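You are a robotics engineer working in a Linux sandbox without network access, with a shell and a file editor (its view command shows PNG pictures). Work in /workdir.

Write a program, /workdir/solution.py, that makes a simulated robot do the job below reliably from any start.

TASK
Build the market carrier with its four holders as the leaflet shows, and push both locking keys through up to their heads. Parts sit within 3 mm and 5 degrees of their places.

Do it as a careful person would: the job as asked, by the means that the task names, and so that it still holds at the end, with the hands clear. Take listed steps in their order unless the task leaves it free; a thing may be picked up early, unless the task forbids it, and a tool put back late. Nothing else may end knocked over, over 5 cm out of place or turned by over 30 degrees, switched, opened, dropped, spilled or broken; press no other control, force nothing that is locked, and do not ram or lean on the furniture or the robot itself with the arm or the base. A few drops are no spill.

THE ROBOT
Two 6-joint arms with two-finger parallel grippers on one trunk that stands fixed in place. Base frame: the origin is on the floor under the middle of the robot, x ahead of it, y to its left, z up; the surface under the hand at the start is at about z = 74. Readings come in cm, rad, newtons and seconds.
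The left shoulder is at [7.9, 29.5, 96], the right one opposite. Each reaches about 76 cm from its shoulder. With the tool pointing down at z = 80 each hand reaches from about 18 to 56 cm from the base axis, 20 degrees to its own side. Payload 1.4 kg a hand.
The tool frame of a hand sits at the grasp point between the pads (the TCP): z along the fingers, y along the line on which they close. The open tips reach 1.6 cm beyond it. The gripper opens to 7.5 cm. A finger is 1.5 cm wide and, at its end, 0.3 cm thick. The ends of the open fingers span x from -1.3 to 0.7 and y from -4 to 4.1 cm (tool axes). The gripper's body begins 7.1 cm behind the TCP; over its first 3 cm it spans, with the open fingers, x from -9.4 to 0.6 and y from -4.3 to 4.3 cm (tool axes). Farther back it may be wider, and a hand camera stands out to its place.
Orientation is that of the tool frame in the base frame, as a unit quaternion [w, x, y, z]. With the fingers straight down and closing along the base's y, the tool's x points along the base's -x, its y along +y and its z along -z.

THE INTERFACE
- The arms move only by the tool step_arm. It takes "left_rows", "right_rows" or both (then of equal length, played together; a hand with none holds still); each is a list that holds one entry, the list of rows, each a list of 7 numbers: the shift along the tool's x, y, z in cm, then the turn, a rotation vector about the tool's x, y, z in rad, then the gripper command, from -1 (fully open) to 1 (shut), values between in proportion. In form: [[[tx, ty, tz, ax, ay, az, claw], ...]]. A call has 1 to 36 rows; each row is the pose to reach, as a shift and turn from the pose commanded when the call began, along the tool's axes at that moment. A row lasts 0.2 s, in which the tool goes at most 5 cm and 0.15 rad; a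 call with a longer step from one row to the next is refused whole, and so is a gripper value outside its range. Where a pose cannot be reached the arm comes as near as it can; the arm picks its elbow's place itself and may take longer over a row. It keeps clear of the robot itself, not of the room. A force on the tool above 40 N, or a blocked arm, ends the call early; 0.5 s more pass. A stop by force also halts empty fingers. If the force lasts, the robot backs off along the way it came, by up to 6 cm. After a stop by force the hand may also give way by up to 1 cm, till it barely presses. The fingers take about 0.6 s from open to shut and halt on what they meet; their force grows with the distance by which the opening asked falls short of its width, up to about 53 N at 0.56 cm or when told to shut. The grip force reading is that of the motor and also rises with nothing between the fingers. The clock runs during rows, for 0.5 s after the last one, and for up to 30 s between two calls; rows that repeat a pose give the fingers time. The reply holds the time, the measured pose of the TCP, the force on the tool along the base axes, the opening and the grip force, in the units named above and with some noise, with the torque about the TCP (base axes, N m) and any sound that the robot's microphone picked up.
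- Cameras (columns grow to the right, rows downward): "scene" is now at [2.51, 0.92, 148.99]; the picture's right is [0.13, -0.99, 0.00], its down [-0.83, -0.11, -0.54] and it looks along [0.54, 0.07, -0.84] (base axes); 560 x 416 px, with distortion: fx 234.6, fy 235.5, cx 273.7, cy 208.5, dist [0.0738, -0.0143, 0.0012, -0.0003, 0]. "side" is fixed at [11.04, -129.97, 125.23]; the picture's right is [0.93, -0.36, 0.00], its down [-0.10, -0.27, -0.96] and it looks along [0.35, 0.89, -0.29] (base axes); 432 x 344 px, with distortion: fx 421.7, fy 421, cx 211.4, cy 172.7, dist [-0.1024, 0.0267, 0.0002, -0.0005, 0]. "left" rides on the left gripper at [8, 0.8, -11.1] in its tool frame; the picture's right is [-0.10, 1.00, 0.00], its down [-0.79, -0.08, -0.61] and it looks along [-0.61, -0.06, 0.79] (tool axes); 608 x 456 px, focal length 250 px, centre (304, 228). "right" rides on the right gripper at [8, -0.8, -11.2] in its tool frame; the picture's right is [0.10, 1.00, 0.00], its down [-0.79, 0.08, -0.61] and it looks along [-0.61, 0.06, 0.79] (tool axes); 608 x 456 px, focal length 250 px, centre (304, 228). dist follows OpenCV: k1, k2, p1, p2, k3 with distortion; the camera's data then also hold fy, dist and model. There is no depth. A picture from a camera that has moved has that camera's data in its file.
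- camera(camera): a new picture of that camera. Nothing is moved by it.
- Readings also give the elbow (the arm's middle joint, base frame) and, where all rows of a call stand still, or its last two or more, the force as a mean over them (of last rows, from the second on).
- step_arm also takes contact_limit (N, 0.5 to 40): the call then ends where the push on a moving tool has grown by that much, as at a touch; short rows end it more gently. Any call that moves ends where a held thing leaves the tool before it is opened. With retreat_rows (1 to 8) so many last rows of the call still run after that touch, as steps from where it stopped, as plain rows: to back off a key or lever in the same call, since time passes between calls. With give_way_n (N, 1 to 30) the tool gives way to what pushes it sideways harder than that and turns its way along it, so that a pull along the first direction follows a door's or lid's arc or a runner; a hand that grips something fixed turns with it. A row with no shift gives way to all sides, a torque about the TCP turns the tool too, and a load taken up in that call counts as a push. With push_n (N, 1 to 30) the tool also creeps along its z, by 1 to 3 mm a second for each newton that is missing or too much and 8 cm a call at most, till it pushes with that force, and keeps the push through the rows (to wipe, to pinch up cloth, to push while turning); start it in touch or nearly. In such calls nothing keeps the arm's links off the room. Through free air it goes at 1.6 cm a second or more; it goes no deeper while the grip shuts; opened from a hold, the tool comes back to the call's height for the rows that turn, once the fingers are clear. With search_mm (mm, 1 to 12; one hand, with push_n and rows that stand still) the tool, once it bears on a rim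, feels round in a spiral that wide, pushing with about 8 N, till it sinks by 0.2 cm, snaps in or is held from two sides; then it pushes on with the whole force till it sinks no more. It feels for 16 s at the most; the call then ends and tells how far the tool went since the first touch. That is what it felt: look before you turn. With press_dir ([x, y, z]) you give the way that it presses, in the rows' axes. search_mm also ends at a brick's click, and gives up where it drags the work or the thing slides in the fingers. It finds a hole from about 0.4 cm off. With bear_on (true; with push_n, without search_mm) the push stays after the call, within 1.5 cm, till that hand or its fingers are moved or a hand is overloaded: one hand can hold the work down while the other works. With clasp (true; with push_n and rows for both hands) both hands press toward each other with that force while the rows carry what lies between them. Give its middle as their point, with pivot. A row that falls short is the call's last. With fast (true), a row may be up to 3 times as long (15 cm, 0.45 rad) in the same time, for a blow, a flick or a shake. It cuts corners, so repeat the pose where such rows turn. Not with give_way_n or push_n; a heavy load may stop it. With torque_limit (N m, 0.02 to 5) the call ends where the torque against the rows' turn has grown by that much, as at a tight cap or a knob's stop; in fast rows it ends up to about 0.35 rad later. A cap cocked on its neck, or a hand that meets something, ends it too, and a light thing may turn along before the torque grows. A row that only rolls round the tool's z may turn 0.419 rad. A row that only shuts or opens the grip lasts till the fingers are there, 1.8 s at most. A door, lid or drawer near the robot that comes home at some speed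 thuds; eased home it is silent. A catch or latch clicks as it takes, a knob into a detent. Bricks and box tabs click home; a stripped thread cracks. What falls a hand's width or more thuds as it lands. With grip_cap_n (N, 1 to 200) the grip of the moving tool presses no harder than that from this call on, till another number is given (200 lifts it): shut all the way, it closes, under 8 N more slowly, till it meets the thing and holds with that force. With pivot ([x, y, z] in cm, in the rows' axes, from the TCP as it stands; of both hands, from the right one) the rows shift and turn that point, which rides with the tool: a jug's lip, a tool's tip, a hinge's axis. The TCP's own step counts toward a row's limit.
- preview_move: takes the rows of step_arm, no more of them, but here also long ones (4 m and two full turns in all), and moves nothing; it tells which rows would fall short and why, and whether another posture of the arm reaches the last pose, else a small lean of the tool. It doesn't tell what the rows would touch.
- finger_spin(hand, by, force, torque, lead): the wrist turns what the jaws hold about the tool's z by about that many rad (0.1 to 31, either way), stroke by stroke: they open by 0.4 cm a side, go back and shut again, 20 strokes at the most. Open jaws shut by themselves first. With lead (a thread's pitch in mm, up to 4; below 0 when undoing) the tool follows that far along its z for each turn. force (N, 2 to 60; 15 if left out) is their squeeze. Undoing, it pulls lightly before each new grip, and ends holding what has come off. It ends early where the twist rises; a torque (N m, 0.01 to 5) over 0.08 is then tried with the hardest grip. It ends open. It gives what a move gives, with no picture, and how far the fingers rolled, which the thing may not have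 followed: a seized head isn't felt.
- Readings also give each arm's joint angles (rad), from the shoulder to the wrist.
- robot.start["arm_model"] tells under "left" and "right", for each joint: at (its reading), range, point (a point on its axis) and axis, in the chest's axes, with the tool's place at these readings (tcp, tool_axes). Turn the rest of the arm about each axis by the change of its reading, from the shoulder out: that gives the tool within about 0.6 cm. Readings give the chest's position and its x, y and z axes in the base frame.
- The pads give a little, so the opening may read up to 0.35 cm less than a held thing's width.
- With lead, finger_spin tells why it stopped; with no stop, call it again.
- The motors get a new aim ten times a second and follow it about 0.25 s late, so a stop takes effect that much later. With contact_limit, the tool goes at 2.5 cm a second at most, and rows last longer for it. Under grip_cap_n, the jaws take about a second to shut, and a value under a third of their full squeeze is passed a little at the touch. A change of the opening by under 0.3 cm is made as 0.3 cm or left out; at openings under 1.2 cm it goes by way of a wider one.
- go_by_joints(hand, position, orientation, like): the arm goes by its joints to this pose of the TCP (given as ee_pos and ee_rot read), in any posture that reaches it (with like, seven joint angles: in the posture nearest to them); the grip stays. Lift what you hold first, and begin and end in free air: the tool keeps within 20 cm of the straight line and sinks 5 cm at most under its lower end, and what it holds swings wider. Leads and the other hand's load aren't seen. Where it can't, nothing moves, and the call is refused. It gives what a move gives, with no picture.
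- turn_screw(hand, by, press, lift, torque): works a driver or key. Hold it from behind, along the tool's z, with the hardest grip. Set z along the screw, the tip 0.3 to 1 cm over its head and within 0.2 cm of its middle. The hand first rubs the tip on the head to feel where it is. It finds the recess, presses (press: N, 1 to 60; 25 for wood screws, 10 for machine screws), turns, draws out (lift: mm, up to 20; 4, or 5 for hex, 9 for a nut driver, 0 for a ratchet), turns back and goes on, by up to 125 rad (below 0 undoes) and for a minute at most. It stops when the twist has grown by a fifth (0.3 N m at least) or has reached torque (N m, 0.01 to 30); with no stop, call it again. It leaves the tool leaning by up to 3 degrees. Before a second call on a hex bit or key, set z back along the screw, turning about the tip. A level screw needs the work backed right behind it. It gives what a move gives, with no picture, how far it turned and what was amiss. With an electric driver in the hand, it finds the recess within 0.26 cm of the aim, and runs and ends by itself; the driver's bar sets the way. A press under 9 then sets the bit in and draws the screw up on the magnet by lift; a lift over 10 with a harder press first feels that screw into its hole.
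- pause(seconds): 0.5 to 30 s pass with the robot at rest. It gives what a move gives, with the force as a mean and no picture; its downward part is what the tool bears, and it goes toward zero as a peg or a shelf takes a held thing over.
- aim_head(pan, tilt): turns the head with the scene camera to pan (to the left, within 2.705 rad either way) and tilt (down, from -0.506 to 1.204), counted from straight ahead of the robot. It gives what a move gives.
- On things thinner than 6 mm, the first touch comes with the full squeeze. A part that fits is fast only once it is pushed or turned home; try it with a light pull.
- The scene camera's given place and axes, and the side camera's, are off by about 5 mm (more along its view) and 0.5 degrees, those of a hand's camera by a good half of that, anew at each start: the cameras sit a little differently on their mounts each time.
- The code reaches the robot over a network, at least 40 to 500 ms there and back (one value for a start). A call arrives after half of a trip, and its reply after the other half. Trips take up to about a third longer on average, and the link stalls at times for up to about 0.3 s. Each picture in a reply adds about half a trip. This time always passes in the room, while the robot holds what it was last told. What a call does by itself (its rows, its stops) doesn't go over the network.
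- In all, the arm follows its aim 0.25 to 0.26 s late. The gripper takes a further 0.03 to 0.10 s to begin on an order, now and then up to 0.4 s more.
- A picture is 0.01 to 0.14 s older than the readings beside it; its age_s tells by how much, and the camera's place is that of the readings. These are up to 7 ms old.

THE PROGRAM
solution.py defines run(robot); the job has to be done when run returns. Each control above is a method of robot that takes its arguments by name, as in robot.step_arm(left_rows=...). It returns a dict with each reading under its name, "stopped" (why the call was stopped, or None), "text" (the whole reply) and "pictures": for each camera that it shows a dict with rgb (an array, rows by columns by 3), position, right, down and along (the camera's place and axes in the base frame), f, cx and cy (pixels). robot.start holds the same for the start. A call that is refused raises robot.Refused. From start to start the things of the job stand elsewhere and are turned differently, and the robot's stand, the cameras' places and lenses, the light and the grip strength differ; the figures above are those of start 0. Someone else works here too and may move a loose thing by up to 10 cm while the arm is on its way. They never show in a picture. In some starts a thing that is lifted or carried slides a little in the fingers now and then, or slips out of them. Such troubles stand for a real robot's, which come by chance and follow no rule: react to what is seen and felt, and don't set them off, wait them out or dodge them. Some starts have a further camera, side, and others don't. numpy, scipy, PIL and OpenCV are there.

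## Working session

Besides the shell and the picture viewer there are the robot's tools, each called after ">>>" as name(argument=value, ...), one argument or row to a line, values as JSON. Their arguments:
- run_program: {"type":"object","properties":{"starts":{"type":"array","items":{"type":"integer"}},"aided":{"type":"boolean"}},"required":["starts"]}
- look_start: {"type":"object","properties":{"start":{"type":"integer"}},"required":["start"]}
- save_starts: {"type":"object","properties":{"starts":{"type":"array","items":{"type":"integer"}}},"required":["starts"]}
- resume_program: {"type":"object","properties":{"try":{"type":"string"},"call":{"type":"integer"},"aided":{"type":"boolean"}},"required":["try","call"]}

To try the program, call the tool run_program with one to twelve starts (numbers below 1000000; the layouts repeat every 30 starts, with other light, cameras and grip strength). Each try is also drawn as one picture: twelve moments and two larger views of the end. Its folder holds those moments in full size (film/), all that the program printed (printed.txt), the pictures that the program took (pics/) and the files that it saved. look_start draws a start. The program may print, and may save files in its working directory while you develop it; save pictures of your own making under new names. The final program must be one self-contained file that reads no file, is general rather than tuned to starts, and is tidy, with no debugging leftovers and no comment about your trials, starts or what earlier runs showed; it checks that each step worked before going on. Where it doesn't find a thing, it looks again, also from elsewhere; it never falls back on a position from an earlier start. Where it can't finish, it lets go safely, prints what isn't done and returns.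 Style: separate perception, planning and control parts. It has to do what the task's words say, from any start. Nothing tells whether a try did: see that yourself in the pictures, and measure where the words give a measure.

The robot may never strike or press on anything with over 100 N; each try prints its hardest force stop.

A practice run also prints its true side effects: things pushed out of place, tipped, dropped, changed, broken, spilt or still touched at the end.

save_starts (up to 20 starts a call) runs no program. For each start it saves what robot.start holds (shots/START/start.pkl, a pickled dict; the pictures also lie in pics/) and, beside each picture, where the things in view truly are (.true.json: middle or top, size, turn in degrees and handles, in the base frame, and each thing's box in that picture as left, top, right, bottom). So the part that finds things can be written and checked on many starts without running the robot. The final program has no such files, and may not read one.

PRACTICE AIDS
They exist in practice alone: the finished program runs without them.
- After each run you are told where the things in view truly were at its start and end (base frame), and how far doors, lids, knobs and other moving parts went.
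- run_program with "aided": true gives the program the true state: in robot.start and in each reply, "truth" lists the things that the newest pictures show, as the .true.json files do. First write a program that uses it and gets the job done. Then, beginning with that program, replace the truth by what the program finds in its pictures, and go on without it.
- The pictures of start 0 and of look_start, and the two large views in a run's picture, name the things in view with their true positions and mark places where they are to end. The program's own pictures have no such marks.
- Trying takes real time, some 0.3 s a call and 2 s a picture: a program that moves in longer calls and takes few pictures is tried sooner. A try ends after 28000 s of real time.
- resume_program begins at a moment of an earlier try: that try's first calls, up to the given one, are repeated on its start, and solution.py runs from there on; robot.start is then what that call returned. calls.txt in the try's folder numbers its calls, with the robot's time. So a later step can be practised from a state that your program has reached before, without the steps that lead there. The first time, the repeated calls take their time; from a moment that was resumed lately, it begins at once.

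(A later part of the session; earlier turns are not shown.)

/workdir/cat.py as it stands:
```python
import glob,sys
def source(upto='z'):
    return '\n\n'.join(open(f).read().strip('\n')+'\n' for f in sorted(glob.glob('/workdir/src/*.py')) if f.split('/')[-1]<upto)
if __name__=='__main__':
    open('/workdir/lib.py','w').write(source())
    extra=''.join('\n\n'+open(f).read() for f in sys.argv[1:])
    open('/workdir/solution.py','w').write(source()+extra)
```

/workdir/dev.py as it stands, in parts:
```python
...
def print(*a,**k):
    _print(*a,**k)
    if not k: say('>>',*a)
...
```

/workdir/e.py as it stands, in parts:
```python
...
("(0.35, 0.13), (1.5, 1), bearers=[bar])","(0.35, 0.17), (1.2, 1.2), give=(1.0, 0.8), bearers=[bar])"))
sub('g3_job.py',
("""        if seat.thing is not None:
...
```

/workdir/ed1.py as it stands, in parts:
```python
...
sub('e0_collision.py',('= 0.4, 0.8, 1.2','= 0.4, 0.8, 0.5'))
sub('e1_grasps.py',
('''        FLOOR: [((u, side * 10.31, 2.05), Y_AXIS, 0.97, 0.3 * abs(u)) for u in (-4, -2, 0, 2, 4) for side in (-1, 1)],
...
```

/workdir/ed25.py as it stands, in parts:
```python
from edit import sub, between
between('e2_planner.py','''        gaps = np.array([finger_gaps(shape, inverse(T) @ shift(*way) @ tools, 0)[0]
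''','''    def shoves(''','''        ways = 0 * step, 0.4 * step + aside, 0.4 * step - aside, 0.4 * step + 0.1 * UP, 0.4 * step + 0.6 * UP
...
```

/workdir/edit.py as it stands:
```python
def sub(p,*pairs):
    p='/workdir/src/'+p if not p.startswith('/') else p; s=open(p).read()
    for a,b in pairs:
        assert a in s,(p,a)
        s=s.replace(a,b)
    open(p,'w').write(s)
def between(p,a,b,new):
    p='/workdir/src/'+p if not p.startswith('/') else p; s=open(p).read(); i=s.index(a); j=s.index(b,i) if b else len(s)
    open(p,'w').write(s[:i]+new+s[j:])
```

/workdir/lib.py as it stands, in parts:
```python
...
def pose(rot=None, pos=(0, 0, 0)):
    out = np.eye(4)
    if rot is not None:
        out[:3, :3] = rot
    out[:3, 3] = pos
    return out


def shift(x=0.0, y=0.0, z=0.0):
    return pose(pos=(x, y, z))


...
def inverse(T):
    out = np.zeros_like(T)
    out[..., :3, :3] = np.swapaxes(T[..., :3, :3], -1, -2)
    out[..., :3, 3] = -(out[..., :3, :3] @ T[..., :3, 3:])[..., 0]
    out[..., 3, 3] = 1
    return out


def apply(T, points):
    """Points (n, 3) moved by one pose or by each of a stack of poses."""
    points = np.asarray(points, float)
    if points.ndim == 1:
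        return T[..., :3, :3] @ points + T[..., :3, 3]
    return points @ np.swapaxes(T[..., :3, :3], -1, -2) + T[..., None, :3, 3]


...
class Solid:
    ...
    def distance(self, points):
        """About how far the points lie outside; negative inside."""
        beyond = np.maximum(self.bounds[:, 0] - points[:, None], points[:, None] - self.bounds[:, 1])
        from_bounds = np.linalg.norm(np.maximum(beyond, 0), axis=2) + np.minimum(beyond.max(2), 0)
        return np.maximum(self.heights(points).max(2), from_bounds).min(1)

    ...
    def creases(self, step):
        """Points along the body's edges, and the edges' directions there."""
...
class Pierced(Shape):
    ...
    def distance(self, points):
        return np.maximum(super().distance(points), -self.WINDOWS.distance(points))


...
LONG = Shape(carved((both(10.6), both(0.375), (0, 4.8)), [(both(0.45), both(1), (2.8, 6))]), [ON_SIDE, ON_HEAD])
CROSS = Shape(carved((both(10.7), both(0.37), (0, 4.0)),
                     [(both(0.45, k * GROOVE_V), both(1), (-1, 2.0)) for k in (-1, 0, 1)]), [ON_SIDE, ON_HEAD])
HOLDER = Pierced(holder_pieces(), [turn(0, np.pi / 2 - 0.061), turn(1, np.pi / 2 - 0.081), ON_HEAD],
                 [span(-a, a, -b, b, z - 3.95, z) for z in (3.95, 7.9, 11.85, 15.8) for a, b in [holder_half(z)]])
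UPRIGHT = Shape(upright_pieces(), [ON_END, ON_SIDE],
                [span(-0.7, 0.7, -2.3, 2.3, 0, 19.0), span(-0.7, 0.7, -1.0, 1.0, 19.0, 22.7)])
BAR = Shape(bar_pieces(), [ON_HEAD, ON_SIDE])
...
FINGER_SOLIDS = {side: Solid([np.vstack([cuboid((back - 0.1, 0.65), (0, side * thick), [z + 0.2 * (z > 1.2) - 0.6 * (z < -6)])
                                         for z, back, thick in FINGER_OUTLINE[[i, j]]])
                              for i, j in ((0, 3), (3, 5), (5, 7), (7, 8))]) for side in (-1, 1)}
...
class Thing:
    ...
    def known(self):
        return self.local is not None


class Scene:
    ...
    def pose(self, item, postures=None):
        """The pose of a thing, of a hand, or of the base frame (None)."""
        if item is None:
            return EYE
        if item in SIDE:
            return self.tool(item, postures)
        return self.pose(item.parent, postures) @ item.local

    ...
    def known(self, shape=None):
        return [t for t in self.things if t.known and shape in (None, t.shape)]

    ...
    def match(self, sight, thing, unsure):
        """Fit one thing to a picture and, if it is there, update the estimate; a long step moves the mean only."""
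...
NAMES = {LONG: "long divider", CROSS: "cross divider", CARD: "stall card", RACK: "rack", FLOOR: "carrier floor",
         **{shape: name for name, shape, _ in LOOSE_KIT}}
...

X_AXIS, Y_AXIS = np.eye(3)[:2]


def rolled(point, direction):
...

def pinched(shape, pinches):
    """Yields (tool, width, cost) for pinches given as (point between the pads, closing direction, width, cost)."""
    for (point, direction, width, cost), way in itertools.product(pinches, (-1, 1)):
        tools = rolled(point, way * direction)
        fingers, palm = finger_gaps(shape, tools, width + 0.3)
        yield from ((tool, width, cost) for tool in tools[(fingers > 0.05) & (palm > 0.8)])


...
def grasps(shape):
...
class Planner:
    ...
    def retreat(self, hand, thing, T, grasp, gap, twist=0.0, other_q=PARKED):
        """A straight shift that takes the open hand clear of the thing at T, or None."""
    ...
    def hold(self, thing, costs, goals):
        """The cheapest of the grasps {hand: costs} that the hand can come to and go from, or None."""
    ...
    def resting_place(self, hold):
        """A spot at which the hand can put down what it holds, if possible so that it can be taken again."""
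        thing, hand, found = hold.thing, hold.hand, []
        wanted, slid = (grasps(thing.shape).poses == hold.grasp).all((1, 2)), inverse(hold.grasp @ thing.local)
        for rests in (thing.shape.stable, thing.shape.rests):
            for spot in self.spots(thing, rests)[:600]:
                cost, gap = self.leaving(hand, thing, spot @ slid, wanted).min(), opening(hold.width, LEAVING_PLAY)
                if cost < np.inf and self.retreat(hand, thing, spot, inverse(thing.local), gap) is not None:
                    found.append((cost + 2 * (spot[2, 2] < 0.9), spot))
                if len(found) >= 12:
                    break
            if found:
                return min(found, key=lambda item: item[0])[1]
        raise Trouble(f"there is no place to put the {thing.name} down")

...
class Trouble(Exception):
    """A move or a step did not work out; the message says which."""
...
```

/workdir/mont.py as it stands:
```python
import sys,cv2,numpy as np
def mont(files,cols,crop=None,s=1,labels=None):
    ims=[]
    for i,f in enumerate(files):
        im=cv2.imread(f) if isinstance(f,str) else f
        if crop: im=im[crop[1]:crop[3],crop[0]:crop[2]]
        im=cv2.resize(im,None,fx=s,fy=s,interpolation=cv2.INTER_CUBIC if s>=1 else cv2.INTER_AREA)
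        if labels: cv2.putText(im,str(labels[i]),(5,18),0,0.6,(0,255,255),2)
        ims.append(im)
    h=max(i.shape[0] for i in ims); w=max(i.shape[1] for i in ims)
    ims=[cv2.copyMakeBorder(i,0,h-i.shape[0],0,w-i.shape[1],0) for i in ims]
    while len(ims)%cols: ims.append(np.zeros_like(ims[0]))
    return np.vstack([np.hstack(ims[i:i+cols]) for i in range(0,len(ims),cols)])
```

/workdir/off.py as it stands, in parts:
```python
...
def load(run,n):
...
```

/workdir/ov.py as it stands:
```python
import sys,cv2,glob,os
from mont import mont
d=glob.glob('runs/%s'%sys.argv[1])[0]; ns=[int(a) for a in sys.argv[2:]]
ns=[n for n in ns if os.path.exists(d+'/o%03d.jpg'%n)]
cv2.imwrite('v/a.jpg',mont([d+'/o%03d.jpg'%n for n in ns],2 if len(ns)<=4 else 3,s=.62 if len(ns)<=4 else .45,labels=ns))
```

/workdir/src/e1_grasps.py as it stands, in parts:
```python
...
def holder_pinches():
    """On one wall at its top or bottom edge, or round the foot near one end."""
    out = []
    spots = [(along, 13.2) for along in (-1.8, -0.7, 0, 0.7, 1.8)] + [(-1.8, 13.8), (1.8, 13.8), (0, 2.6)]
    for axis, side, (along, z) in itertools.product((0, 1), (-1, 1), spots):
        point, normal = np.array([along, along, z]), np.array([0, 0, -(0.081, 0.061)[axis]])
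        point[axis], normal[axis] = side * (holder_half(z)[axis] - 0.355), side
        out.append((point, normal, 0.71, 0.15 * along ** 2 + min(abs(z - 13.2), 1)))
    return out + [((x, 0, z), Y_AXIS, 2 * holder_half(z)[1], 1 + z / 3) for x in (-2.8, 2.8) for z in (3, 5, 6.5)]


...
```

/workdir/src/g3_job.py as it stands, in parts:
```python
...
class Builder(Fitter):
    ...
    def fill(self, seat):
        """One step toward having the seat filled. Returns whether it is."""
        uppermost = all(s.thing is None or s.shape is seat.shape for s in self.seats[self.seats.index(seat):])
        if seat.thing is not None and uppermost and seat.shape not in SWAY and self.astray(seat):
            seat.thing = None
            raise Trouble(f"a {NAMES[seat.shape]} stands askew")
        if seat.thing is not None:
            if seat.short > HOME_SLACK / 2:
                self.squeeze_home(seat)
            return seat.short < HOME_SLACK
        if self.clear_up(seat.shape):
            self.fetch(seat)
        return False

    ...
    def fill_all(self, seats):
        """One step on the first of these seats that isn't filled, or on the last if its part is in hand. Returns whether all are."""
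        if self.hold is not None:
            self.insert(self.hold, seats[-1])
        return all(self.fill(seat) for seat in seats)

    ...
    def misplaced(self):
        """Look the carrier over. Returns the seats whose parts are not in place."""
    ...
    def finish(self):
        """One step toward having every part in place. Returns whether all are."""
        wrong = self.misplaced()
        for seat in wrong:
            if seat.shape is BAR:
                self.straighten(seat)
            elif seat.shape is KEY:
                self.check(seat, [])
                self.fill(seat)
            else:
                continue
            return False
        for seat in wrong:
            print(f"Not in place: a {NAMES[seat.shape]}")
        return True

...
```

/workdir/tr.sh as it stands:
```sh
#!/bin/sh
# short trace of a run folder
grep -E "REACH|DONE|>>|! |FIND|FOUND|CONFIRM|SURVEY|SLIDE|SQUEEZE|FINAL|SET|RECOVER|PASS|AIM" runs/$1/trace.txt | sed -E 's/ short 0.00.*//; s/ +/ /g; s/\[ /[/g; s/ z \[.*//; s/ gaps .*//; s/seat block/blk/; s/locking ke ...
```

```bash
cd /workdir && cp -r src bak/src_033 && cat > ed27.py <<'E'
from edit import sub
sub('e1_grasps.py','''def pinched(shape, pinches):''','''def edges_clear(shape, tool, gap):
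    """Whether also the fingers' sharp edges stay off the shape."""
    return all(shape.distance(apply(tool @ shift(y=side * gap / 2), edges)).min() > 0 for side, edges in FINGER_EDGES.items())


def pinched(shape, pinches):''')
sub('e1_grasps.py','''        yield from ((tool, width, cost) for tool in tools[(fingers > 0.05) & (palm > 0.8)])''',
'''        yield from ((tool, width, cost) for tool in tools[(fingers > 0.05) & (palm > 0.8)] if edges_clear(shape, tool, width + 1))''')
sub('e1_grasps.py','''X_AXIS, Y_AXIS = np.eye(3)[:2]
''','''X_AXIS, Y_AXIS = np.eye(3)[:2]
FINGER_EDGES = {side: finger.creases(0.3)[0] for side, finger in FINGER_SOLIDS.items()}
''')
sub('e2_planner.py','self.retreat(hand, thing, spot, inverse(thing.local), gap) is not None','self.retreat(hand, thing, spot @ slid, hold.grasp, gap) is not None')
E
python3 ed27.py && python3 lint.py && python3 cat.py dev.py && python3 -c "
import time
from lib import *
for s in (HOLDER,LONG,CROSS,BAR,UPRIGHT):
    t=time.time(); print(len(grasps(s).costs), round(time.time()-t,1))"; ./tr.sh 033_start42 | cut -c1-150
```

```text
SURVEY #41 missing [] off ['carrier floor 0.9', 'long 0.9', 'long divider 0.9', 'long divider 0.9', 'cross divider 0.9', 'carrier upright 1.0', 'key 0
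#41 blk [29.8 53.8 77. ] left c1.69 w4.4 [0. 0. 2.4]
>> Mishap: a pose is out of the left arm's reach
RECOVER #87 SET [25. 48.7 74. ] up1
#103 blk [25. 48. 77.] left c1.83 w5.3 [0. 0. 2.4] ok1
#145 blk [48.7 47. 76.9] left c1.59 w4.4 [0. 0. 2.1]
FIND #154 blk [48.8 46.8 74. ]
 CONFIRM? blk [46.4 51.9 75.6] up [0. 0. 1.]
 CONFIRMED True [46.7, 52.0, 75.6] 117.0 0 [74.0, 77.2]
 FOUND [46.4 51.9 74. ] up1.0
>> Mishap: a thing was not where it had been
RECOVER #171
 AIM #173 left [35. 30. 116.]
#174 blk [46.6 51.5 77.2] left c1.65 w4.4 [0. 0. 2.4] ok1
#209 blk [23.3 22.2 76.9] left c1.50 w4.4 [0. 0. 2.1] ok1
#248 blk [31.6 26.9 77.3] left c2.31 w4.4 [0. 0. 2.4] ok1
#285 long [43.8 -12.3 79. ] left c1.56 w0.8 [-1.6 0. 3.7] ok1
#326 long [40.6 -16.5 79.2] right c0.81 w0.8 [-1.6 0. 3.7]
 AIM #328 left [35. 30. 116.]
>> Mishap: DROP long [42. -6. 87.]
RECOVER #347
FIND #348 long [42.2 -6.1 78.3]
 CONFIRM? long [44.5 -8.5 77.6] up [0.03 0.96 -0.26]
 CONFIRMED True [45.0, -8.1, 77.6] 25.0 104 [76.4, 78.9]
 FOUND [43.5 -6.4 78.2] up-0.3
#367 long [50.6 -6.1 79.2] right c3.83 w4.8 [7. 0.8 2.4]
 PASS [44.4 3.2 92.4] w0.8 c6.9 [-1.6 0. 3.7] ok1
#431 long [43.9 -20.7 79.2] right c0.71 w0.8 [1.6 0. 3.7]
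>> Mishap: DROP long [44. -12. 85.]
RECOVER #449
FIND #450 long [43.1 -12.6 76.6]
 CONFIRM? long [43.5 -13. 78.8] up [-0. -0.13 -0.99]
 CONFIRMED True [43.8, -12.4, 78.8] 27.0 0 [76.4, 81.2]
 FOUND [43.6 -13.3 76.4] up1.0
#469 long [40.1 -14.5 80.6] right c0.85 w0.8 [-3. 0. 3.7] ok1
#507 cross [39.8 -25. 78.5] right c1.23 w0.7 [2.6 0. 3. ]
>> Mishap: DROP cross [48. -12. 83.]
RECOVER #527
FIND #528 cross [48.1 -12.3 76.4]
 CONFIRM? cross [47.9 -12.2 77.9] up [-0.09 -0. 1. ]
 CONFIRMED True [48.4, -11.9, 77.9] 1.0 5 [75.0, 80.9]
 FOUND [48.1 -12.9 75.9] up1.0
#547 cross [44.6 -12.3 79.2] left c0.89 w0.7 [2.6 0. 3. ] ok1
#582 holder [38.1 45.1 87.6] left c0.63 w0.7 [4.2 -0.7 13.2]
 AIM #584 left [35. 30. 118.] ok1
#622 holder [40.7 33.2 87.8] left c0.54 w0.7 [4.2 0. 13.2]
 ! 639 None {'heard': 'thud'}
>> Mishap: DROP holder [42. 29. 99.]
RECOVER #640
FIND #641 holder [43.9 29.6 74.2]
 CONFIRM? holder [53.2 43.4 78.2] up [-1. 0. 0.08]
 CONFIRMED True [53.5, 43.5, 78.1] -40.0 85 [72.7, 83.6]
 FOUND [48.1 37.3 77.5] up0.1
#660 holder [49.7 30.3 87.7] left c0.61 w0.7 [4.2 0. 13.2] ok1
#693 holder [66.7 36.9 87.5] left c0.65 w0.7 [0. 3.5 13.2] ok1
#734 holder [49.7 39.2 81.3] left c2.73 w6.5 [2.8 0. 3. ] SET [43. 27.3 77.5] up0
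#765 holder [43. 34.1 81.5] left c4.06 w7.0 [2.8 0. 6.5]
>> Mishap: the fingers missed the holder
RECOVER #780
 AIM #782 left [35. 30. 115.]
FIND #783 holder [43.1 27.2 77.4]
 AIM #786 left [43. 42. 104.]
 AIM #802 left [50. 11. 100.]
 CONFIRM? holder [50. 23.3 79.3] up [-1. 0.03 -0.05]
 CONFIRMED True
 FOUND [51.5 15.6 79.8] up-0.1
#827 holder [52.4 29.6 79.7] left c0.68 w0.7 [0. 3.5 13.2] ok1
#862 upright [57.3 -38.2 93.8] right c1.55 w1.4 [0. 0. 20.] ok1
#898 upright [35.8 -37.5 83.2] right c1.05 w4.6 [0. 0. 9.]
 AIM #924 right [46. -7. 86.] ok1
#937 handle bar [30.2 4.3 76.2] left c2.29 w3.4 [2. 0. 1.3] ok1
#979 key [27.8 41.2 76.8] left c1.62 w1.9 [-1. 0. 2.2] ok97.1]
SQUEEZE short 2.37
#1017 key [45. 15.2 98. ] left c0.60 w3.4 [-0.3 0. 2.2] ok0.02
#1035 key [21.6 -11.5 76.8] left c1.15 w1.9 [-1. 0. 2.] SET [30.9 34. 74. ] up1
#1066 key [31.4 34.9 76.6] left c2.12 w1.9 [-1. 0. 2.] ok97.1]
SQUEEZE short 2.39
#1101 key [45. -4.2 97.8] right c0.67 w3.4 [-0.3 0. 2. ] ok0.05
#1120 stall card [28. -17.9 79.7] left c1.38 w0.2 [0. 0. 3.9] ok1
FINAL ['holder'] upr[0.0 -0.0 -0.0|-0.0 0.2 0.1] upr[0.0 0.0 -0.0|-0.0 0.1 0.0] bar[1.4 -0.0 0.3|-0.3 0.0 0.1] key[0.2 -0.9 0.2|0.0 -0.0 0.0] key[-0.1
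>> Not in place: a holder
>> calls 1171 t 2117.7
Traceback (most recent call last):
  File "/workdir/ed27.py", line 2, in <module>
    sub('e1_grasps.py','''def pinched(shape, pinches):''','''def edges_clear(shape, tool, gap):
    ~~~^^^^^^^^^^^^^^^^^^^^^^^^^^^^^^^^^^^^^^^^^^^^^^^^^^^^^^^^^^^^^^^^^^^^^^^^^^^^^^^^^^^^^^^^
  File "/workdir/edit.py", line 3, in sub
    for a,b in pairs:
        ^^^
ValueError: too many values to unpack (expected 2)
```

```bash
cd /workdir && cat edit.py; sed -i 's/^from edit import sub/from edit import sub as S\ndef sub(f,a,b): S(f,(a,b))/' ed27.py; ls runs/033_start42 | grep -v -E "^(o|s)[0-9]"; grep -A40 "REACH #827" runs/033_start42/trace.txt | cut -c1-160 | head -50; grep FINAL runs/033_start42/trace.txt | cut -c1-900
```

```text
def sub(p,*pairs):
    p='/workdir/src/'+p if not p.startswith('/') else p; s=open(p).read()
    for a,b in pairs:
        assert a in s,(p,a)
        s=s.replace(a,b)
    open(p,'w').write(s)
def between(p,a,b,new):
    p='/workdir/src/'+p if not p.startswith('/') else p; s=open(p).read(); i=s.index(a); j=s.index(b,i) if b else len(s)
    open(p,'w').write(s[:i]+new+s[j:])
calls.txt
film
film.png
log.pkl
pics
printed.txt
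solution.py
trace.txt
REACH #827 t1509 holder [52.4 29.6 79.7] left c0.68 w0.7 [ 0.   3.5 13.2] z [ 0.1 -0.7 -0.7]
    o359s 51/58 fl 70/77 #829
    o360l 116/130 fl 84/105 #831
    o361s 50/57 fl 70/77 #832
    o362l 147/172 fl 64/83 #834
    o363s 50/57 fl 70/77 #835
    at [-1.7 -0.4 0.7|0.1 0.0 -0.3]
    o364l 102/121 fl 51/66 #840
    held [1.0 0.1 2.4|-0.3 0.1 -0.2] gap 0.7
  INSERT [5.6 5.  1.8] z [ 0.  -0.7 -0.7]
    o365l 103/128 fl - !hol #843 [20.6 36.6 90.6|12.0 -0.4 10.0]  
    o366s 43/53 fl 59/63 #844 [21.0 36.7 90.7|12.0 -0.4 10.0]  
    o367l 106/131 fl 13/15 !hol #846 [9.6 7.5 59.8|0.3 -0.3 0.3]  
    o368s 34/43 fl 61/65 !hol #847 [9.7 7.6 59.8|0.3 -0.3 0.3]  
    o369l 104/126 fl 15/16 !hol #849 [9.1 7.6 59.6|0.4 -0.0 0.3]  
    o370r 119/172 fl 103/119 !hol #850 [9.8 7.8 59.8|0.4 -0.1 0.2]  
   try 1
    o371l 108/133 fl 25/29 !hol #852 [-0.1 2.2 24.6|0.5 0.0 -0.0]  
    o372r 141/180 fl 93/107 !hol #853 [0.1 2.2 24.9|0.5 -0.0 -0.0]  
    start #854 [-0.1 0.1 24.3|-0.2 -0.1 -0.6]  
    o373l 107/131 fl 31/34 !hol #856 [-0.4 1.6 0.0|0.0 0.0 0.1]  
    o374r 120/160 fl 89/104 !hol #857 [-0.6 1.6 0.2|0.0 -0.0 0.1]  
    worked True #857 [-0.6 1.6 0.2|0.0 -0.0 0.1]  F[-3.  2.  4.]
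    o375l 144/177 fl 33/37 !hol #861 [0.0 0.7 -0.3|-0.1 -0.2 0.1]  
    o376r 152/205 fl 96/108 !hol #862 [0.2 0.9 -0.1|-0.2 -0.1 0.1]  
  DONE holder tries 1 short 0.00
REACH #862 t1570 upright [ 57.3 -38.2  93.8] right c1.55 w1.4 [ 0.  0. 20.] z [ 0.6 -0.8  0. ]
    o377s 36/45 fl 58/62 !hol #865
    o378r 47/55 fl - #867
    o379s - fl 58/62 !hol #868
    o380r 59/72 fl - #870
    o381s - fl 58/62 !hol #871
    at [-1.0 0.2 0.2|-0.0 -0.2 0.1]
    o382r 55/64 fl - #878
    held [0.3 -0.1 0.2|0.7 0.6 -0.2] gap 1.36
  INSERT [11.8  0.   0.6] z [1. 0. 0.]
    o383r 52/63 fl - #880 [29.3 -11.7 104.0|-2.7 -11.8 -1.6]  
    o384s 9/12 fl - !hol #881 [29.0 -11.5 103.3|-2.7 -11.8 -1.6]  
    o385r 52/64 fl - !hol !hol #883 [17.8 0.8 29.5|0.3 0.3 0.3]  
    o386s - fl - !hol #884 [17.8 0.8 29.5|0.3 0.3 0.3]  
    o387r 52/64 fl - !hol #886 [19.3 0.4 30.9|0.1 0.2 0.5]  
FINAL ['holder'] upr[0.0 -0.0 -0.0|-0.0 0.2 0.1] upr[0.0 0.0 -0.0|-0.0 0.1 0.0] bar[1.4 -0.0 0.3|-0.3 0.0 0.1] key[0.2 -0.9 0.2|0.0 -0.0 0.0] key[-0.1 0.2 0.6|0.1 0.2 -0.1] car[-0.6 -0.3 0.2|0.0 0.0 0.1]
```

```bash
cd /workdir && python3 ed27.py && python3 lint.py && python3 cat.py dev.py; grep -n "!hol" runs/033_start42/trace.txt | cut -c1-70 | head -12;  grep -n "REACH.*holder" runs/033_start42/trace.txt | cut -c1-70; ls runs/033_start42/film; python3 ov.py 033_start42 370 376 374 375
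```

```text
undefined set() set() unused set() long lines 2
496:    o336s MISS fl 74/81 !hol* #783
509:    o346l - fl - !hol !blo #803
512:    o349l - fl 71/122 !hol #809
515:    o352l - fl 51/90 !hol #815
517:    o354l - fl 123/153 !hol #819
519:    o355l 128/139 fl 50/57 !hol #821
520:    o356l 118/138 fl 91/105 !hol #823
521:    o357l 136/156 fl 62/73 !hol #825
522:    o358l 53/56 fl 25/27 !hol #827
535:    o365l 103/128 fl - !hol #843 [20.6 36.6 90.6|12.0 -0.4 10.0]  
537:    o367l 106/131 fl 13/15 !hol #846 [9.6 7.5 59.8|0.3 -0.3 0.3]  
538:    o368s 34/43 fl 61/65 !hol #847 [9.7 7.6 59.8|0.3 -0.3 0.3]  
363:REACH #582 t1042 holder [38.1 45.1 87.6] left c0.63 w0.7 [ 4.2 -0.
392:REACH #622 t1106 holder [40.7 33.2 87.8] left c0.54 w0.7 [ 4.2  0.
419:REACH #660 t1190 holder [49.7 30.3 87.7] left c0.61 w0.7 [ 4.2  0.
445:REACH #693 t1237 holder [66.7 36.9 87.5] left c0.65 w0.7 [ 0.   3.
471:REACH #734 t1304 holder [49.7 39.2 81.3] left c2.73 w6.5 [2.8 0.  
486:REACH #765 t1352 holder [43.  34.1 81.5] left c4.06 w7.0 [2.8 0.  
525:REACH #827 t1509 holder [52.4 29.6 79.7] left c0.68 w0.7 [ 0.   3.
00_0s.png
01_1017s.png
02_1277s.png
03_1525s.png
04_1656s.png
05_1742s.png
06_1848s.png
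07_1904s.png
08_1933s.png
09_1988s.png
10_2023s.png
11_2118s.png
```

View /workdir/v/a.jpg

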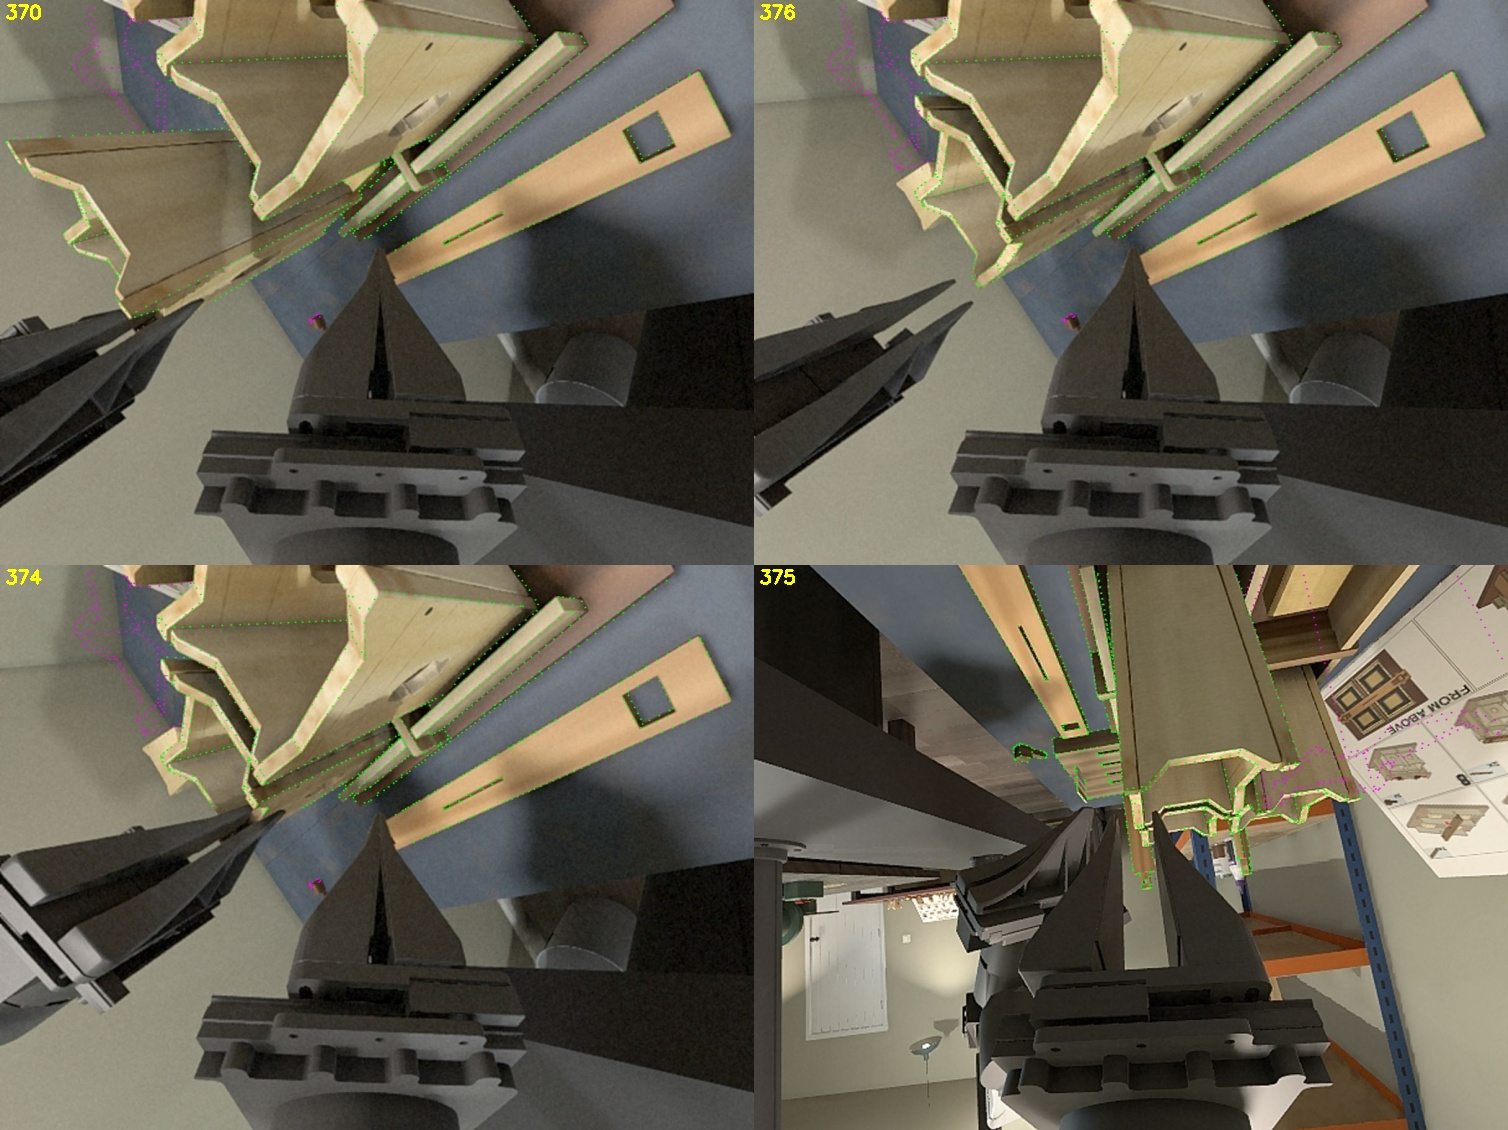

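```bash
cd /workdir && sed -n 471,500p runs/033_start42/trace.txt | cut -c1-130; sed -n 768,784p runs/033_start42/calls.txt | cut -c1-120; python3 ov.py 033_start42 330 332 334 337
```

```text
REACH #734 t1304 holder [49.7 39.2 81.3] left c2.73 w6.5 [2.8 0.  3. ] z [ 0.1  0.1 -1. ]
    o320s 63/74 fl 72/79 #737
    o321l 126/149 fl 12/15 #739
    o322s 44/54 fl 72/79 #740
    o323l 147/183 fl - #742
    o324s 34/43 fl 72/80 #743
    at [1.0 0.5 0.3|-0.1 -0.5 -0.2]
    o325l 131/162 fl - #753
    held [-0.8 0.0 0.5|0.1 0.1 0.4] gap 6.61
  SET [43.  27.3 77.5] up0
    o326l 135/164 fl - #755
    o327s 50/61 fl 74/81 #756
    o328l 135/163 fl - #758
    o329s 50/66 fl 73/81 #759
    o330l 156/189 fl - #765
REACH #765 t1352 holder [43.  34.1 81.5] left c4.06 w7.0 [2.8 0.  6.5] z [ 0.  -0.4 -0.9]
    o331s 73/85 fl 73/80 #767
    o332l 102/118 fl 96/119 #769
    o333s 65/81 fl 73/81 #770
    o334l 164/195 fl 56/67 #772
    o335s 59/73 fl 74/81 #773
    at [-1.7 14.2 9.9|-2.7 -0.6 3.2]
>> Mishap: the fingers missed the holder
RECOVER #780
  AIM #782 left [ 35.  30. 115.]
    o336s MISS fl 74/81 !hol* #783
FIND #783 holder [43.1 27.2 77.4]
    o337s - fl 73/81 #784
  AIM #786 left [ 43.  42. 104.]
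    o338l - fl 54/66 #787
768 1362.2 s step_arm
769 1362.4 s camera
770 1362.9 s camera
771 1365.2 s step_arm
772 1365.4 s camera
773 1366.0 s camera
774 1367.3 s step_arm
775 1369.8 s step_arm
776 1370.9 s step_arm
777 1372.0 s step_arm
778 1373.6 s step_arm
779 1375.1 s step_arm
780 1377.8 s step_arm
781 1382.4 s step_arm
782 1383.3 s go_by_joints
783 1383.5 s camera
784 1384.0 s camera
```

View /workdir/v/a.jpg

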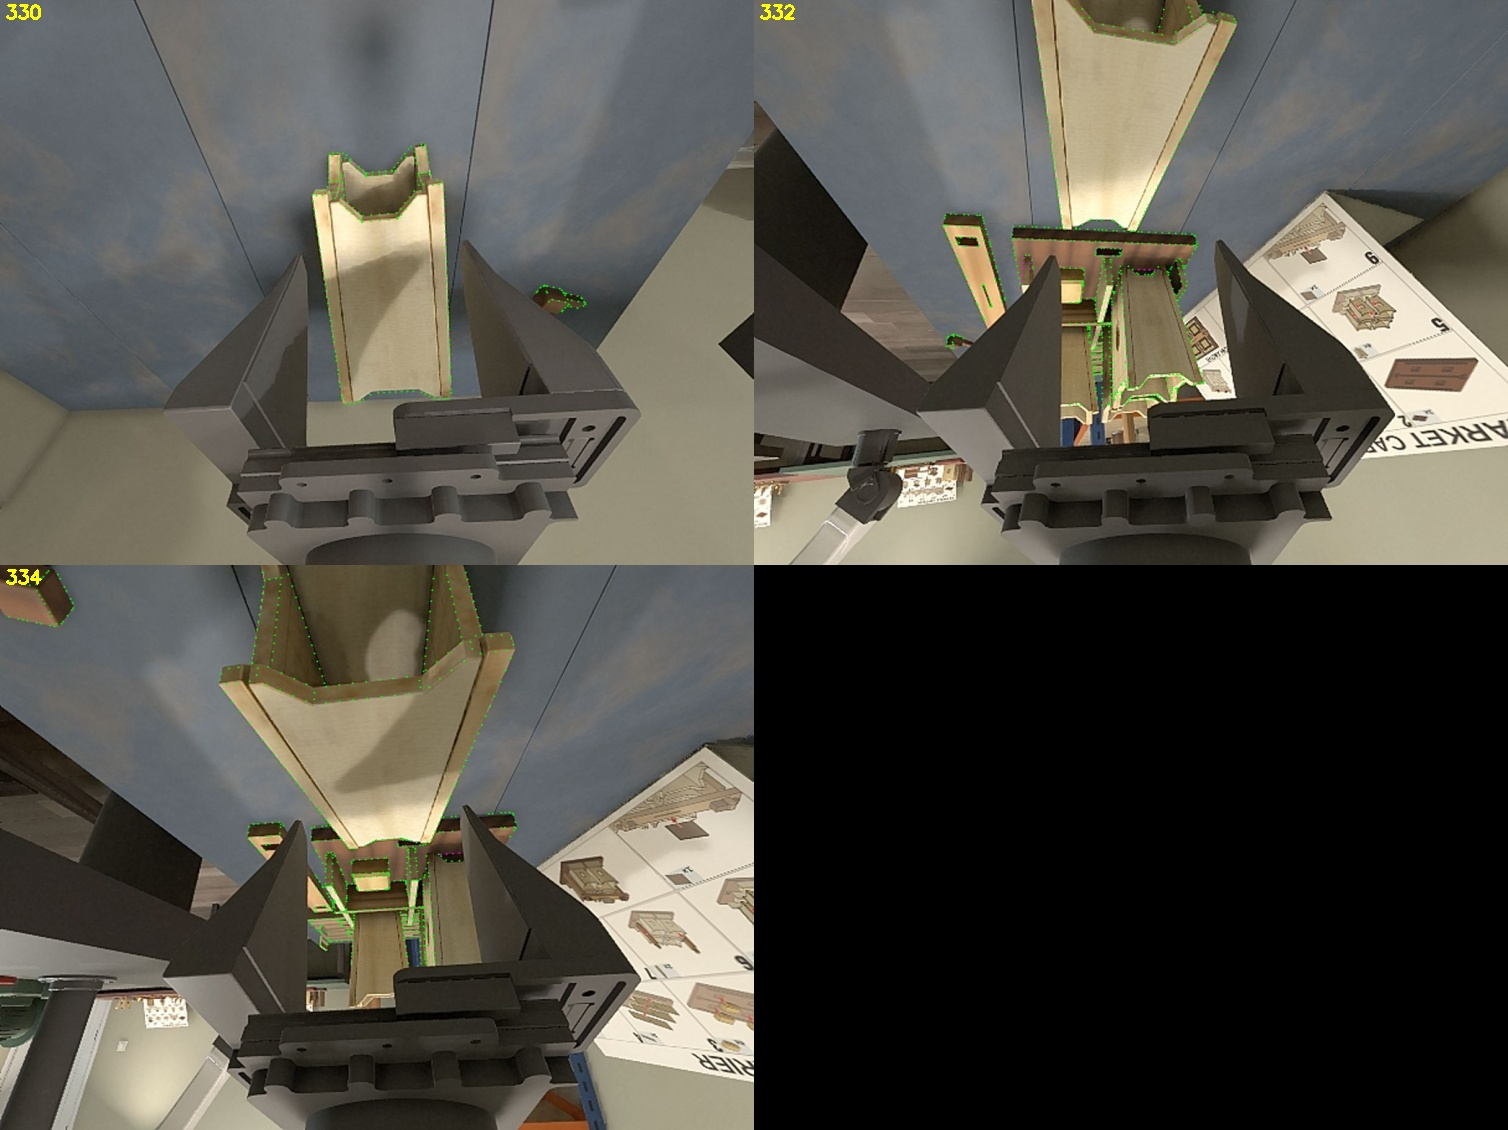

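```bash
cd /workdir && cat off.py | head -50; cat dev.py | head -60; ls runs/028_start3* | head -30
```

```text
# offline: a Builder from a snapshot
import sys,glob,pickle,importlib,cat
open('/workdir/lib.py','w').write(cat.source())
from lib import *
import lib
np.set_printoptions(suppress=True,linewidth=200,precision=2)
class R:
    class Refused(Exception): pass
    def __init__(s): s.start=pickle.load(open('/workdir/shots/2/start.pkl','rb'))
def load(run,n):
    d=pickle.load(open((glob.glob('/workdir/runs/%s/s%04d.pkl'%(run,n))+glob.glob('/workdir/runs/%s*/s%04d.pkl'%(run,n)))[0],'rb'))
    x=Builder(R()); sc=x.scene; th=lambda i:i if i is None or i in SIDE else sc.things[i]
    for h,a in x.arms.items():
        v=dict(d['arms'][h]); vars(a.friction).update(v.pop('fr')); vars(a).update(v); sc.arms[h].nominal_seat,sc.arms[h].errors=d['models'][h]
    sc.head,sc.covariance,sc.postures=d['head'],d['cov'],x.rig.postures()
    for t,(p,l) in zip(sc.things,d['things']): t.parent,t.local=th(p),l
    x.stock.table,x.stock.leaflet=d['table'],d['leaflet']; sc.furniture=[(LEAFLET,d['leaflet'],.3)]
    x.planner.room=surroundings(d['table'])+moved_boxes(d['leaflet'],LEAFLET.boxes); x.planner.unexplored=[]
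    x.seats=leaflet_seats(np.sign(sc.pose(x.floor)[0,1]))
    for s,(t,short) in zip(x.seats,d['seats']): s.thing,s.short=th(t),short
    return x
def listing(x):
    for t in x.scene.known(): print(t.name,x.scene.pose(t)[:3,3].round(1),getattr(t.parent,'name',t.parent))
import json,os
def pics_of(run):
    d=glob.glob('/workdir/runs/%s*'%run)[0]; L=pickle.load(open(d+'/log.pkl','rb'))
    ns=[int(l.split()[0]) for l in open(d+'/calls.txt') if l.split()[-1]=='camera']
    fs=[f for f in sorted(glob.glob(d+'/pics/*.png'),key=lambda f:int(os.path.basename(f).split('_')[0])) if not os.path.basename(f).startswith('000')]
    for n,f in zip(ns,fs):
        cam=f[:-4].split('_')[-1]; j=f[:-4]+'.json'
        if os.path.exists(j): data=json.load(open(j)); pics_of.last[cam]=data
        else: data=pics_of.last[cam]
        post={h:[(l[3],l[4],l[6]) for l in L if l[1]==h and l[0]<=n][-1] for h in SIDE}
        yield n,(lambda cam=cam,data=data,f=f,post=post:Picture(cam,dict(data,rgb=cv2.imread(f)[:,:,::-1]),post))
pics_of.last={}
def fresh(run,snapn):
    x=load(run,snapn); sc=x.scene
    for t in sc.things: t.local=t.parent=None
    for m in sc.arms.values(): m.errors[:]=0
    sc.head[:]=0; sc.covariance=np.diag(sc.SPREAD**2); sc.furniture=[]; x.stock.table=None
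    return x
def overlay(sc,pic,s=1):
    im=cv2.resize(pic.rgb[:,:,::-1],None,fx=s,fy=s,interpolation=cv2.INTER_CUBIC); im=np.uint8(255*(im/255)**.75); scr=sc.screens(pic)
    for t in sc.known():
        for u in sc.sight(pic,t,scr).traced(EYE)[0]: cv2.circle(im,tuple(np.int32(((u+.5)*s-.5)*16)),14,(0,255,0) if t in pic.fits else (255,0,255),-1,cv2.LINE_AA,4)
    return im
def pics2(run,x,lo=0,hi=10**9):
    """pictures with postures from their own json (and the log, where there is one)"""
    d=glob.glob('/workdir/runs/%s*'%run)[0]; L=pickle.load(open(d+'/log.pkl','rb')) if os.path.exists(d+'/log.pkl') else []
    ns=[int(l.split()[0]) for l in open(d+'/calls.txt') if l.split()[-1]=='camera']
import pickle,time,traceback,os,base64,zlib
np.set_printoptions(suppress=True,linewidth=200,precision=2)
LOG=[]; NP=[0]; CUR={}
class Spy:
    def __init__(s,r): s.r=r; s.start=r.start; s.Refused=r.Refused; s.truth=r.start.get('truth'); s.t=0; s.n=0
    def __getattr__(s,k):
        def f(**kw):
            rep=getattr(s.r,k)(**kw); s.n+=1
            if rep.get('truth'): s.truth=rep['truth']
            s.t=rep.get('t',s.t)
            if k=='go_by_joints': say('  AIM #%d'%s.n,kw['hand'],np.round(kw['position'],0))
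            if k in('step_arm','go_by_joints'):
                extra={a:b for a,b in rep.items() if not a.startswith(('left_','right_','chest','head')) and 'allow a turn' not in a and 'stops so far' not in a and a not in('t','text','pictures','truth','stopped')}
                if extra or rep['stopped']: say('    !',s.n,rep['stopped'],extra)
            return rep
        return f
def say(*a):
    with open('trace.txt','a') as f: print(*a,file=f)
def overlay(sc,pic,name):
    s=2; im=cv2.resize(pic.rgb[:,:,::-1],None,fx=s,fy=s,interpolation=cv2.INTER_CUBIC); im=np.uint8(255*(im/255)**.75); scr=sc.screens(pic)
    for t in sc.known():
        si=sc.sight(pic,t,scr)
        for u in si.traced(EYE)[0]: cv2.circle(im,tuple(np.int32(((u+.5)*s-.5)*16)),14,(0,255,0) if t in pic.fits else (255,0,255),-1,cv2.LINE_AA,4)
    cv2.imwrite(name,im,[cv2.IMWRITE_JPEG_QUALITY,80])
def hook(cls,name,before=None,after=None):
    f=getattr(cls,name)
    def g(s,*a,**k):
        if before: before(s,*a,**k)
        r=f(s,*a,**k)
        if after: after(s,r,*a,**k)
        return r
    setattr(cls,name,g)
def fmt(T):
    v=to_vector(T); return '[%.1f %.1f %.1f|%.1f %.1f %.1f]'%(*v[:3]*10,*np.degrees(v[3:]))
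def state(x,tag,force=False):
    if 'seat' not in CUR: return say('    %s #%d'%(tag,x.rig.robot.n))
    h,seat=CUR['hold'],CUR['seat']; arm=x.arms[h.hand]
    if not h.thing.known: return
    say('    %s #%d'%(tag,x.rig.robot.n),fmt(x.offset(h.thing,seat)),'sway%s'%((x.seat_pose(seat)-x.planned_pose(seat))[:3,3]@x.planned_pose(seat)[:3,:3]*10).round(1) if seat.bearers else '','F%s'%arm.force.round() if force else '')
def a_look(x,pic,cam):
    if x.planner.unexplored: return
    NP[0]+=1
    if cam!='scene' or pic.misses: overlay(x.scene,pic,'o%03d.jpg'%NP[0])
    pass; th=x.scene.held('left') or x.scene.held('right') or (CUR['hold'].thing if 'hold' in CUR else None)
    g=lambda t:'%d/%d'%(pic.fits[t].hits,pic.fits[t].count) if t in pic.fits else 'MISS' if t in pic.misses else '-'
    state(x,'o%d%s %s fl %s'%(NP[0],cam[0],g(th) if th else '',g(x.floor))+''.join(' !'+t.name.split()[-1][:3]+'*'*int(t.missed) for t in pic.misses))
def b_reach(x,hold):
    CUR.pop('seat',None); CUR['hold']=hold; T=hold.tool(x.scene.pose(hold.thing))
    say('REACH #%d t%.0f'%(x.rig.robot.n,x.rig.robot.t),hold.thing.name,T[:3,3].round(1),hold.hand,'c%.2f w%.1f'%(hold.cost,hold.width),apply(hold.grasp,PAD_MIDDLE).round(1),'z',T[:3,2].round(1))
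def a_reach(x,r,hold): say('    at',fmt(shift(*-PAD_MIDDLE)@inverse(hold.tool(x.scene.pose(hold.thing)))@x.arms[hold.hand].tool()@shift(*PAD_MIDDLE)))
def a_pick(x,r,hold): say('    held',fmt(inverse(shift(*PAD_MIDDLE))@hold.thing.local@hold.grasp@shift(*PAD_MIDDLE)),'gap',x.arms[hold.hand].gap)
def b_insert(x,hold,seat): CUR.update(hold=hold,seat=seat,tries=0); say('  INSERT',seat.place[:3,3].round(1),'z',(x.seat_pose(seat)@hold.grasp)[:3,2].round(1))
def truth_of(x,thing):
    m=apply(x.scene.pose(thing),thing.shape.middle); c=[t for t in x.rig.robot.truth or [] if np.linalg.norm(m-t['centre'])<2.5 and t['name'].split()[-1]==thing.name.split()[-1]]
    return (c[0]['centre'],c[0]['yaw'],c[0]['tilt'],c[0]['foot_top_z']) if c else ()
def a_insert(x,r,hold,seat): say('  DONE',hold.thing.name,'tries',CUR['tries'],'short %.2f'%seat.short,*truth_of(x,hold.thing)); CUR.pop('seat')
def b_go_in(x,*a): CUR['tries']+=1; say('   try',CUR['tries'])
def a_play(arm,r,*a,**k): LOG.append((arm.rig.robot.n,arm.hand,arm.command,arm.q,arm.way,arm.force,arm.gap,getattr(arm.rig.scene.held(arm.hand),'name',None)))
def snap(x):
    sc=x.scene; ix=lambda t:t if t is None or t in SIDE else sc.things.index(t)ls: cannot access 'runs/028_start3*': No such file or directory
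```

```bash
cd /workdir && ls runs | awk -F_ '{a[$1]=a[$1]" "substr($2,6)} END{for(k in a) print k":"a[k]}' | sort | tail -9; cat > q15.py <<'E'
import glob,re,collections
# after all parts of a kind are seated: how often is one of them "missed"?
need={'holder':('hol',4),'seat block':('blo',4),'cross divider':('div',1),'upright':('upr',2),'handle bar':('bar',1),'locking key':('key',2)}
for f in sorted(glob.glob('runs/02[789]*/trace.txt')+glob.glob('runs/03[23]*/trace.txt')):
    done=collections.Counter(); worst=collections.Counter()
    for l in open(f):
        m=re.match(r'  DONE ([a-z ]+) tries',l)
        if m: done[m[1]]+=1
        for k,(tag,n) in need.items():
            if done[k]>=n:
                for s in re.findall('!'+tag+r'(\*+)',l): worst[tag]=max(worst[tag],len(s))
    if worst: print(f.split('/')[1],dict(worst))
E
python3 q15.py
```

```text
025: 0 1 13 15 16 2 20 4 5 6 7 8
026: 1 16 25 4 7 8
027: 1 16 20 25 7 8
028: 17 19 21 22 23 24 28 29 40 41
029: 1 2 20 29
030: 1
031: 1
032: 30 31 32 33 34 35 36 39
033: 31 32 33 34 36 37 38 42
033_start42 {'hol': 5}
```

```bash
cd /workdir && cat > ed28.py <<'E'
from edit import sub
sub('e1_grasps.py',('for x in (-2.8, 2.8) for z in (3, 5, 6.5)]','for x in (-2.8, 2.8) for z in (2.5, 4)]'))
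sub('g3_job.py',('''        uppermost = all(''','''        if seat.thing is not None and seat.thing.missed > 1:
            seat.thing, seat.short = None, 0.0
            raise Trouble(f"a {NAMES[seat.shape]} has left its seat")
        uppermost = all('''),
('''        wrong = self.misplaced()
        for seat in wrong:
            if seat.shape is BAR:''','''        wrong = self.misplaced()
        if not self.fill_all(self.seats):
            return False
        for seat in wrong:
            if seat.shape is BAR:'''))
E
python3 ed28.py && python3 lint.py;  ./tr.sh 033_start34 | cut -c1-150 | tail -32; cat q1.py; ls runs/033_start34/s*.pkl | tail -3
```

```text
undefined set() set() unused set() long lines 2
#596 long [57.8 4. 78.8] left c1.84 w0.8 [1.6 0. 3.7] ok1
#641 cross [60.4 -15.7 77.6] right c2.85 w0.7 [-6.5 0. 3. ] ok1
#681 holder [39.2 48.3 87.4] left c0.72 w0.7 [-0.7 3.5 13.2]
 AIM #684 right [35. -30. 116.] ok1
#721 holder [46.4 29.4 87.6] left c0.57 w0.7 [4.2 -0.7 13.2] ok1
#760 holder [63.3 32.5 87.6] left c0.64 w0.7 [4.2 -0.7 13.2] ok1
>> Mishap: no way to take the holder
RECOVER #795
>> Mishap: no way to take the holder
RECOVER #798
>> Mishap: no way to take the holder
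RECOVER #799
>> Mishap: no way to take the holder
RECOVER #800
>> Mishap: no way to take the holder
RECOVER #801
SLIDE shove [-0.6 -2.4 0. ]
#802 holder [77.6 46. 79.2] left c2.11 w0.0 [5.3 3.6 5. ]
FIND #817 holder [82.3 41.5 74. ]
 CONFIRM? holder [82.7 40.3 81.9] up [0. 0. 1.]
 CONFIRMED True
 FOUND [82.7 40.2 74. ] up1.0
>> Mishap: no way to take the holder
RECOVER #835
>> Mishap: no way to take the holder
RECOVER #837
>> Mishap: no way to take the holder
RECOVER #838
>> Mishap: no way to take the holder
>> Not finished: no way to take the holder. Still to be fitted: holder, upright, upright, handle bar, key, locking key, stall card.
>> calls 839 t 1549.7

from off import *
x=load(sys.argv[1],int(sys.argv[2])); SH=globals()[sys.argv[3]]
th=[t for t in x.loose(SH) if t.parent is not x.stock.rack][0]; T=x.scene.pose(th); print(T,th.parent)
G=grasps(SH); P=x.planner; out=[]
for hand in SIDE:
  for k,tw in enumerate(SH.twins[:1]):
    tools=T@tw@G.poses; m=x.scene.arms[hand]; q=m.solve(tools); mg=limit_margin(q)
    for i in np.flatnonzero(mg>0):
        sp=P.space(hand,opening(G.widths[i],1.5),[th],PARKED); L=m.links(q[i:i+1])
        hg,bg=sp.hand_gaps(L[3])[0],sp.body_gaps(L)[0]
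        out.append((-min(hg,bg),'%s %s w%.1f z %s y %s m%.2f hand%.1f body%.1f'%(hand,apply(G.poses[i],PAD_MIDDLE).round(1),G.widths[i],tools[i,:3,2].round(1),tools[i,:3,1].round(1),mg[i],hg,bg)))
for _,s in sorted(out)[:14]: print(s)

runs/033_start34/s0837.pkl
runs/033_start34/s0838.pkl
runs/033_start34/s0839.pkl
```

```bash
cd /workdir && ./tr.sh 033_start34 | cut -c1-150 | grep -n -i -E "holder|DROP" | head -20; python3 - <<'E'
from off import *
for n in (41,):
    import glob
    f=sorted(glob.glob('runs/033_start34/s*.pkl'))
    for g in (f[0],f[-1]):
        x=load('033_start34',int(g[-8:-4])); print(g,[x.scene.pose(t)[:2,3].round(1) for t in x.scene.known(HOLDER)])
E
ls shots | tr '\n' ' '
```

```text
22:#247 holder [46.6 34.8 87.8] left c0.52 w0.7 [-4.2 0. 13.2] SET [35.9 49.5 74. ] up1
27:>> Mishap: DROP long [42. 33. 89.]
35:>> Mishap: DROP long [54. -14. 85.]
45:>> Mishap: DROP cross [54. -16. 84.]
55:#681 holder [39.2 48.3 87.4] left c0.72 w0.7 [-0.7 3.5 13.2]
57:#721 holder [46.4 29.4 87.6] left c0.57 w0.7 [4.2 -0.7 13.2] ok1
58:#760 holder [63.3 32.5 87.6] left c0.64 w0.7 [4.2 -0.7 13.2] ok1
59:>> Mishap: no way to take the holder
61:>> Mishap: no way to take the holder
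63:>> Mishap: no way to take the holder
65:>> Mishap: no way to take the holder
67:>> Mishap: no way to take the holder
70:#802 holder [77.6 46. 79.2] left c2.11 w0.0 [5.3 3.6 5. ]
71:FIND #817 holder [82.3 41.5 74. ]
72: CONFIRM? holder [82.7 40.3 81.9] up [0. 0. 1.]
75:>> Mishap: no way to take the holder
77:>> Mishap: no way to take the holder
79:>> Mishap: no way to take the holder
81:>> Mishap: no way to take the holder
82:>> Not finished: no way to take the holder. Still to be fitted: holder, upright, upright, handle bar, key, locking key, stall card.
runs/033_start34/s0041.pkl [array([82.4, 41.7]), array([62.5, 28.4]), array([45.2, 25.4]), array([47.7, 39. ])]
runs/033_start34/s0839.pkl [array([82.7, 40.2]), array([43.8, -4.8]), array([53.2,  7. ]), array([53.8, -4.2])]
0 1 12 13 14 15 16 17 19 2 20 21 22 23 24 25 26 28 29 3 4 40 41 5 6 7 8 9 
```

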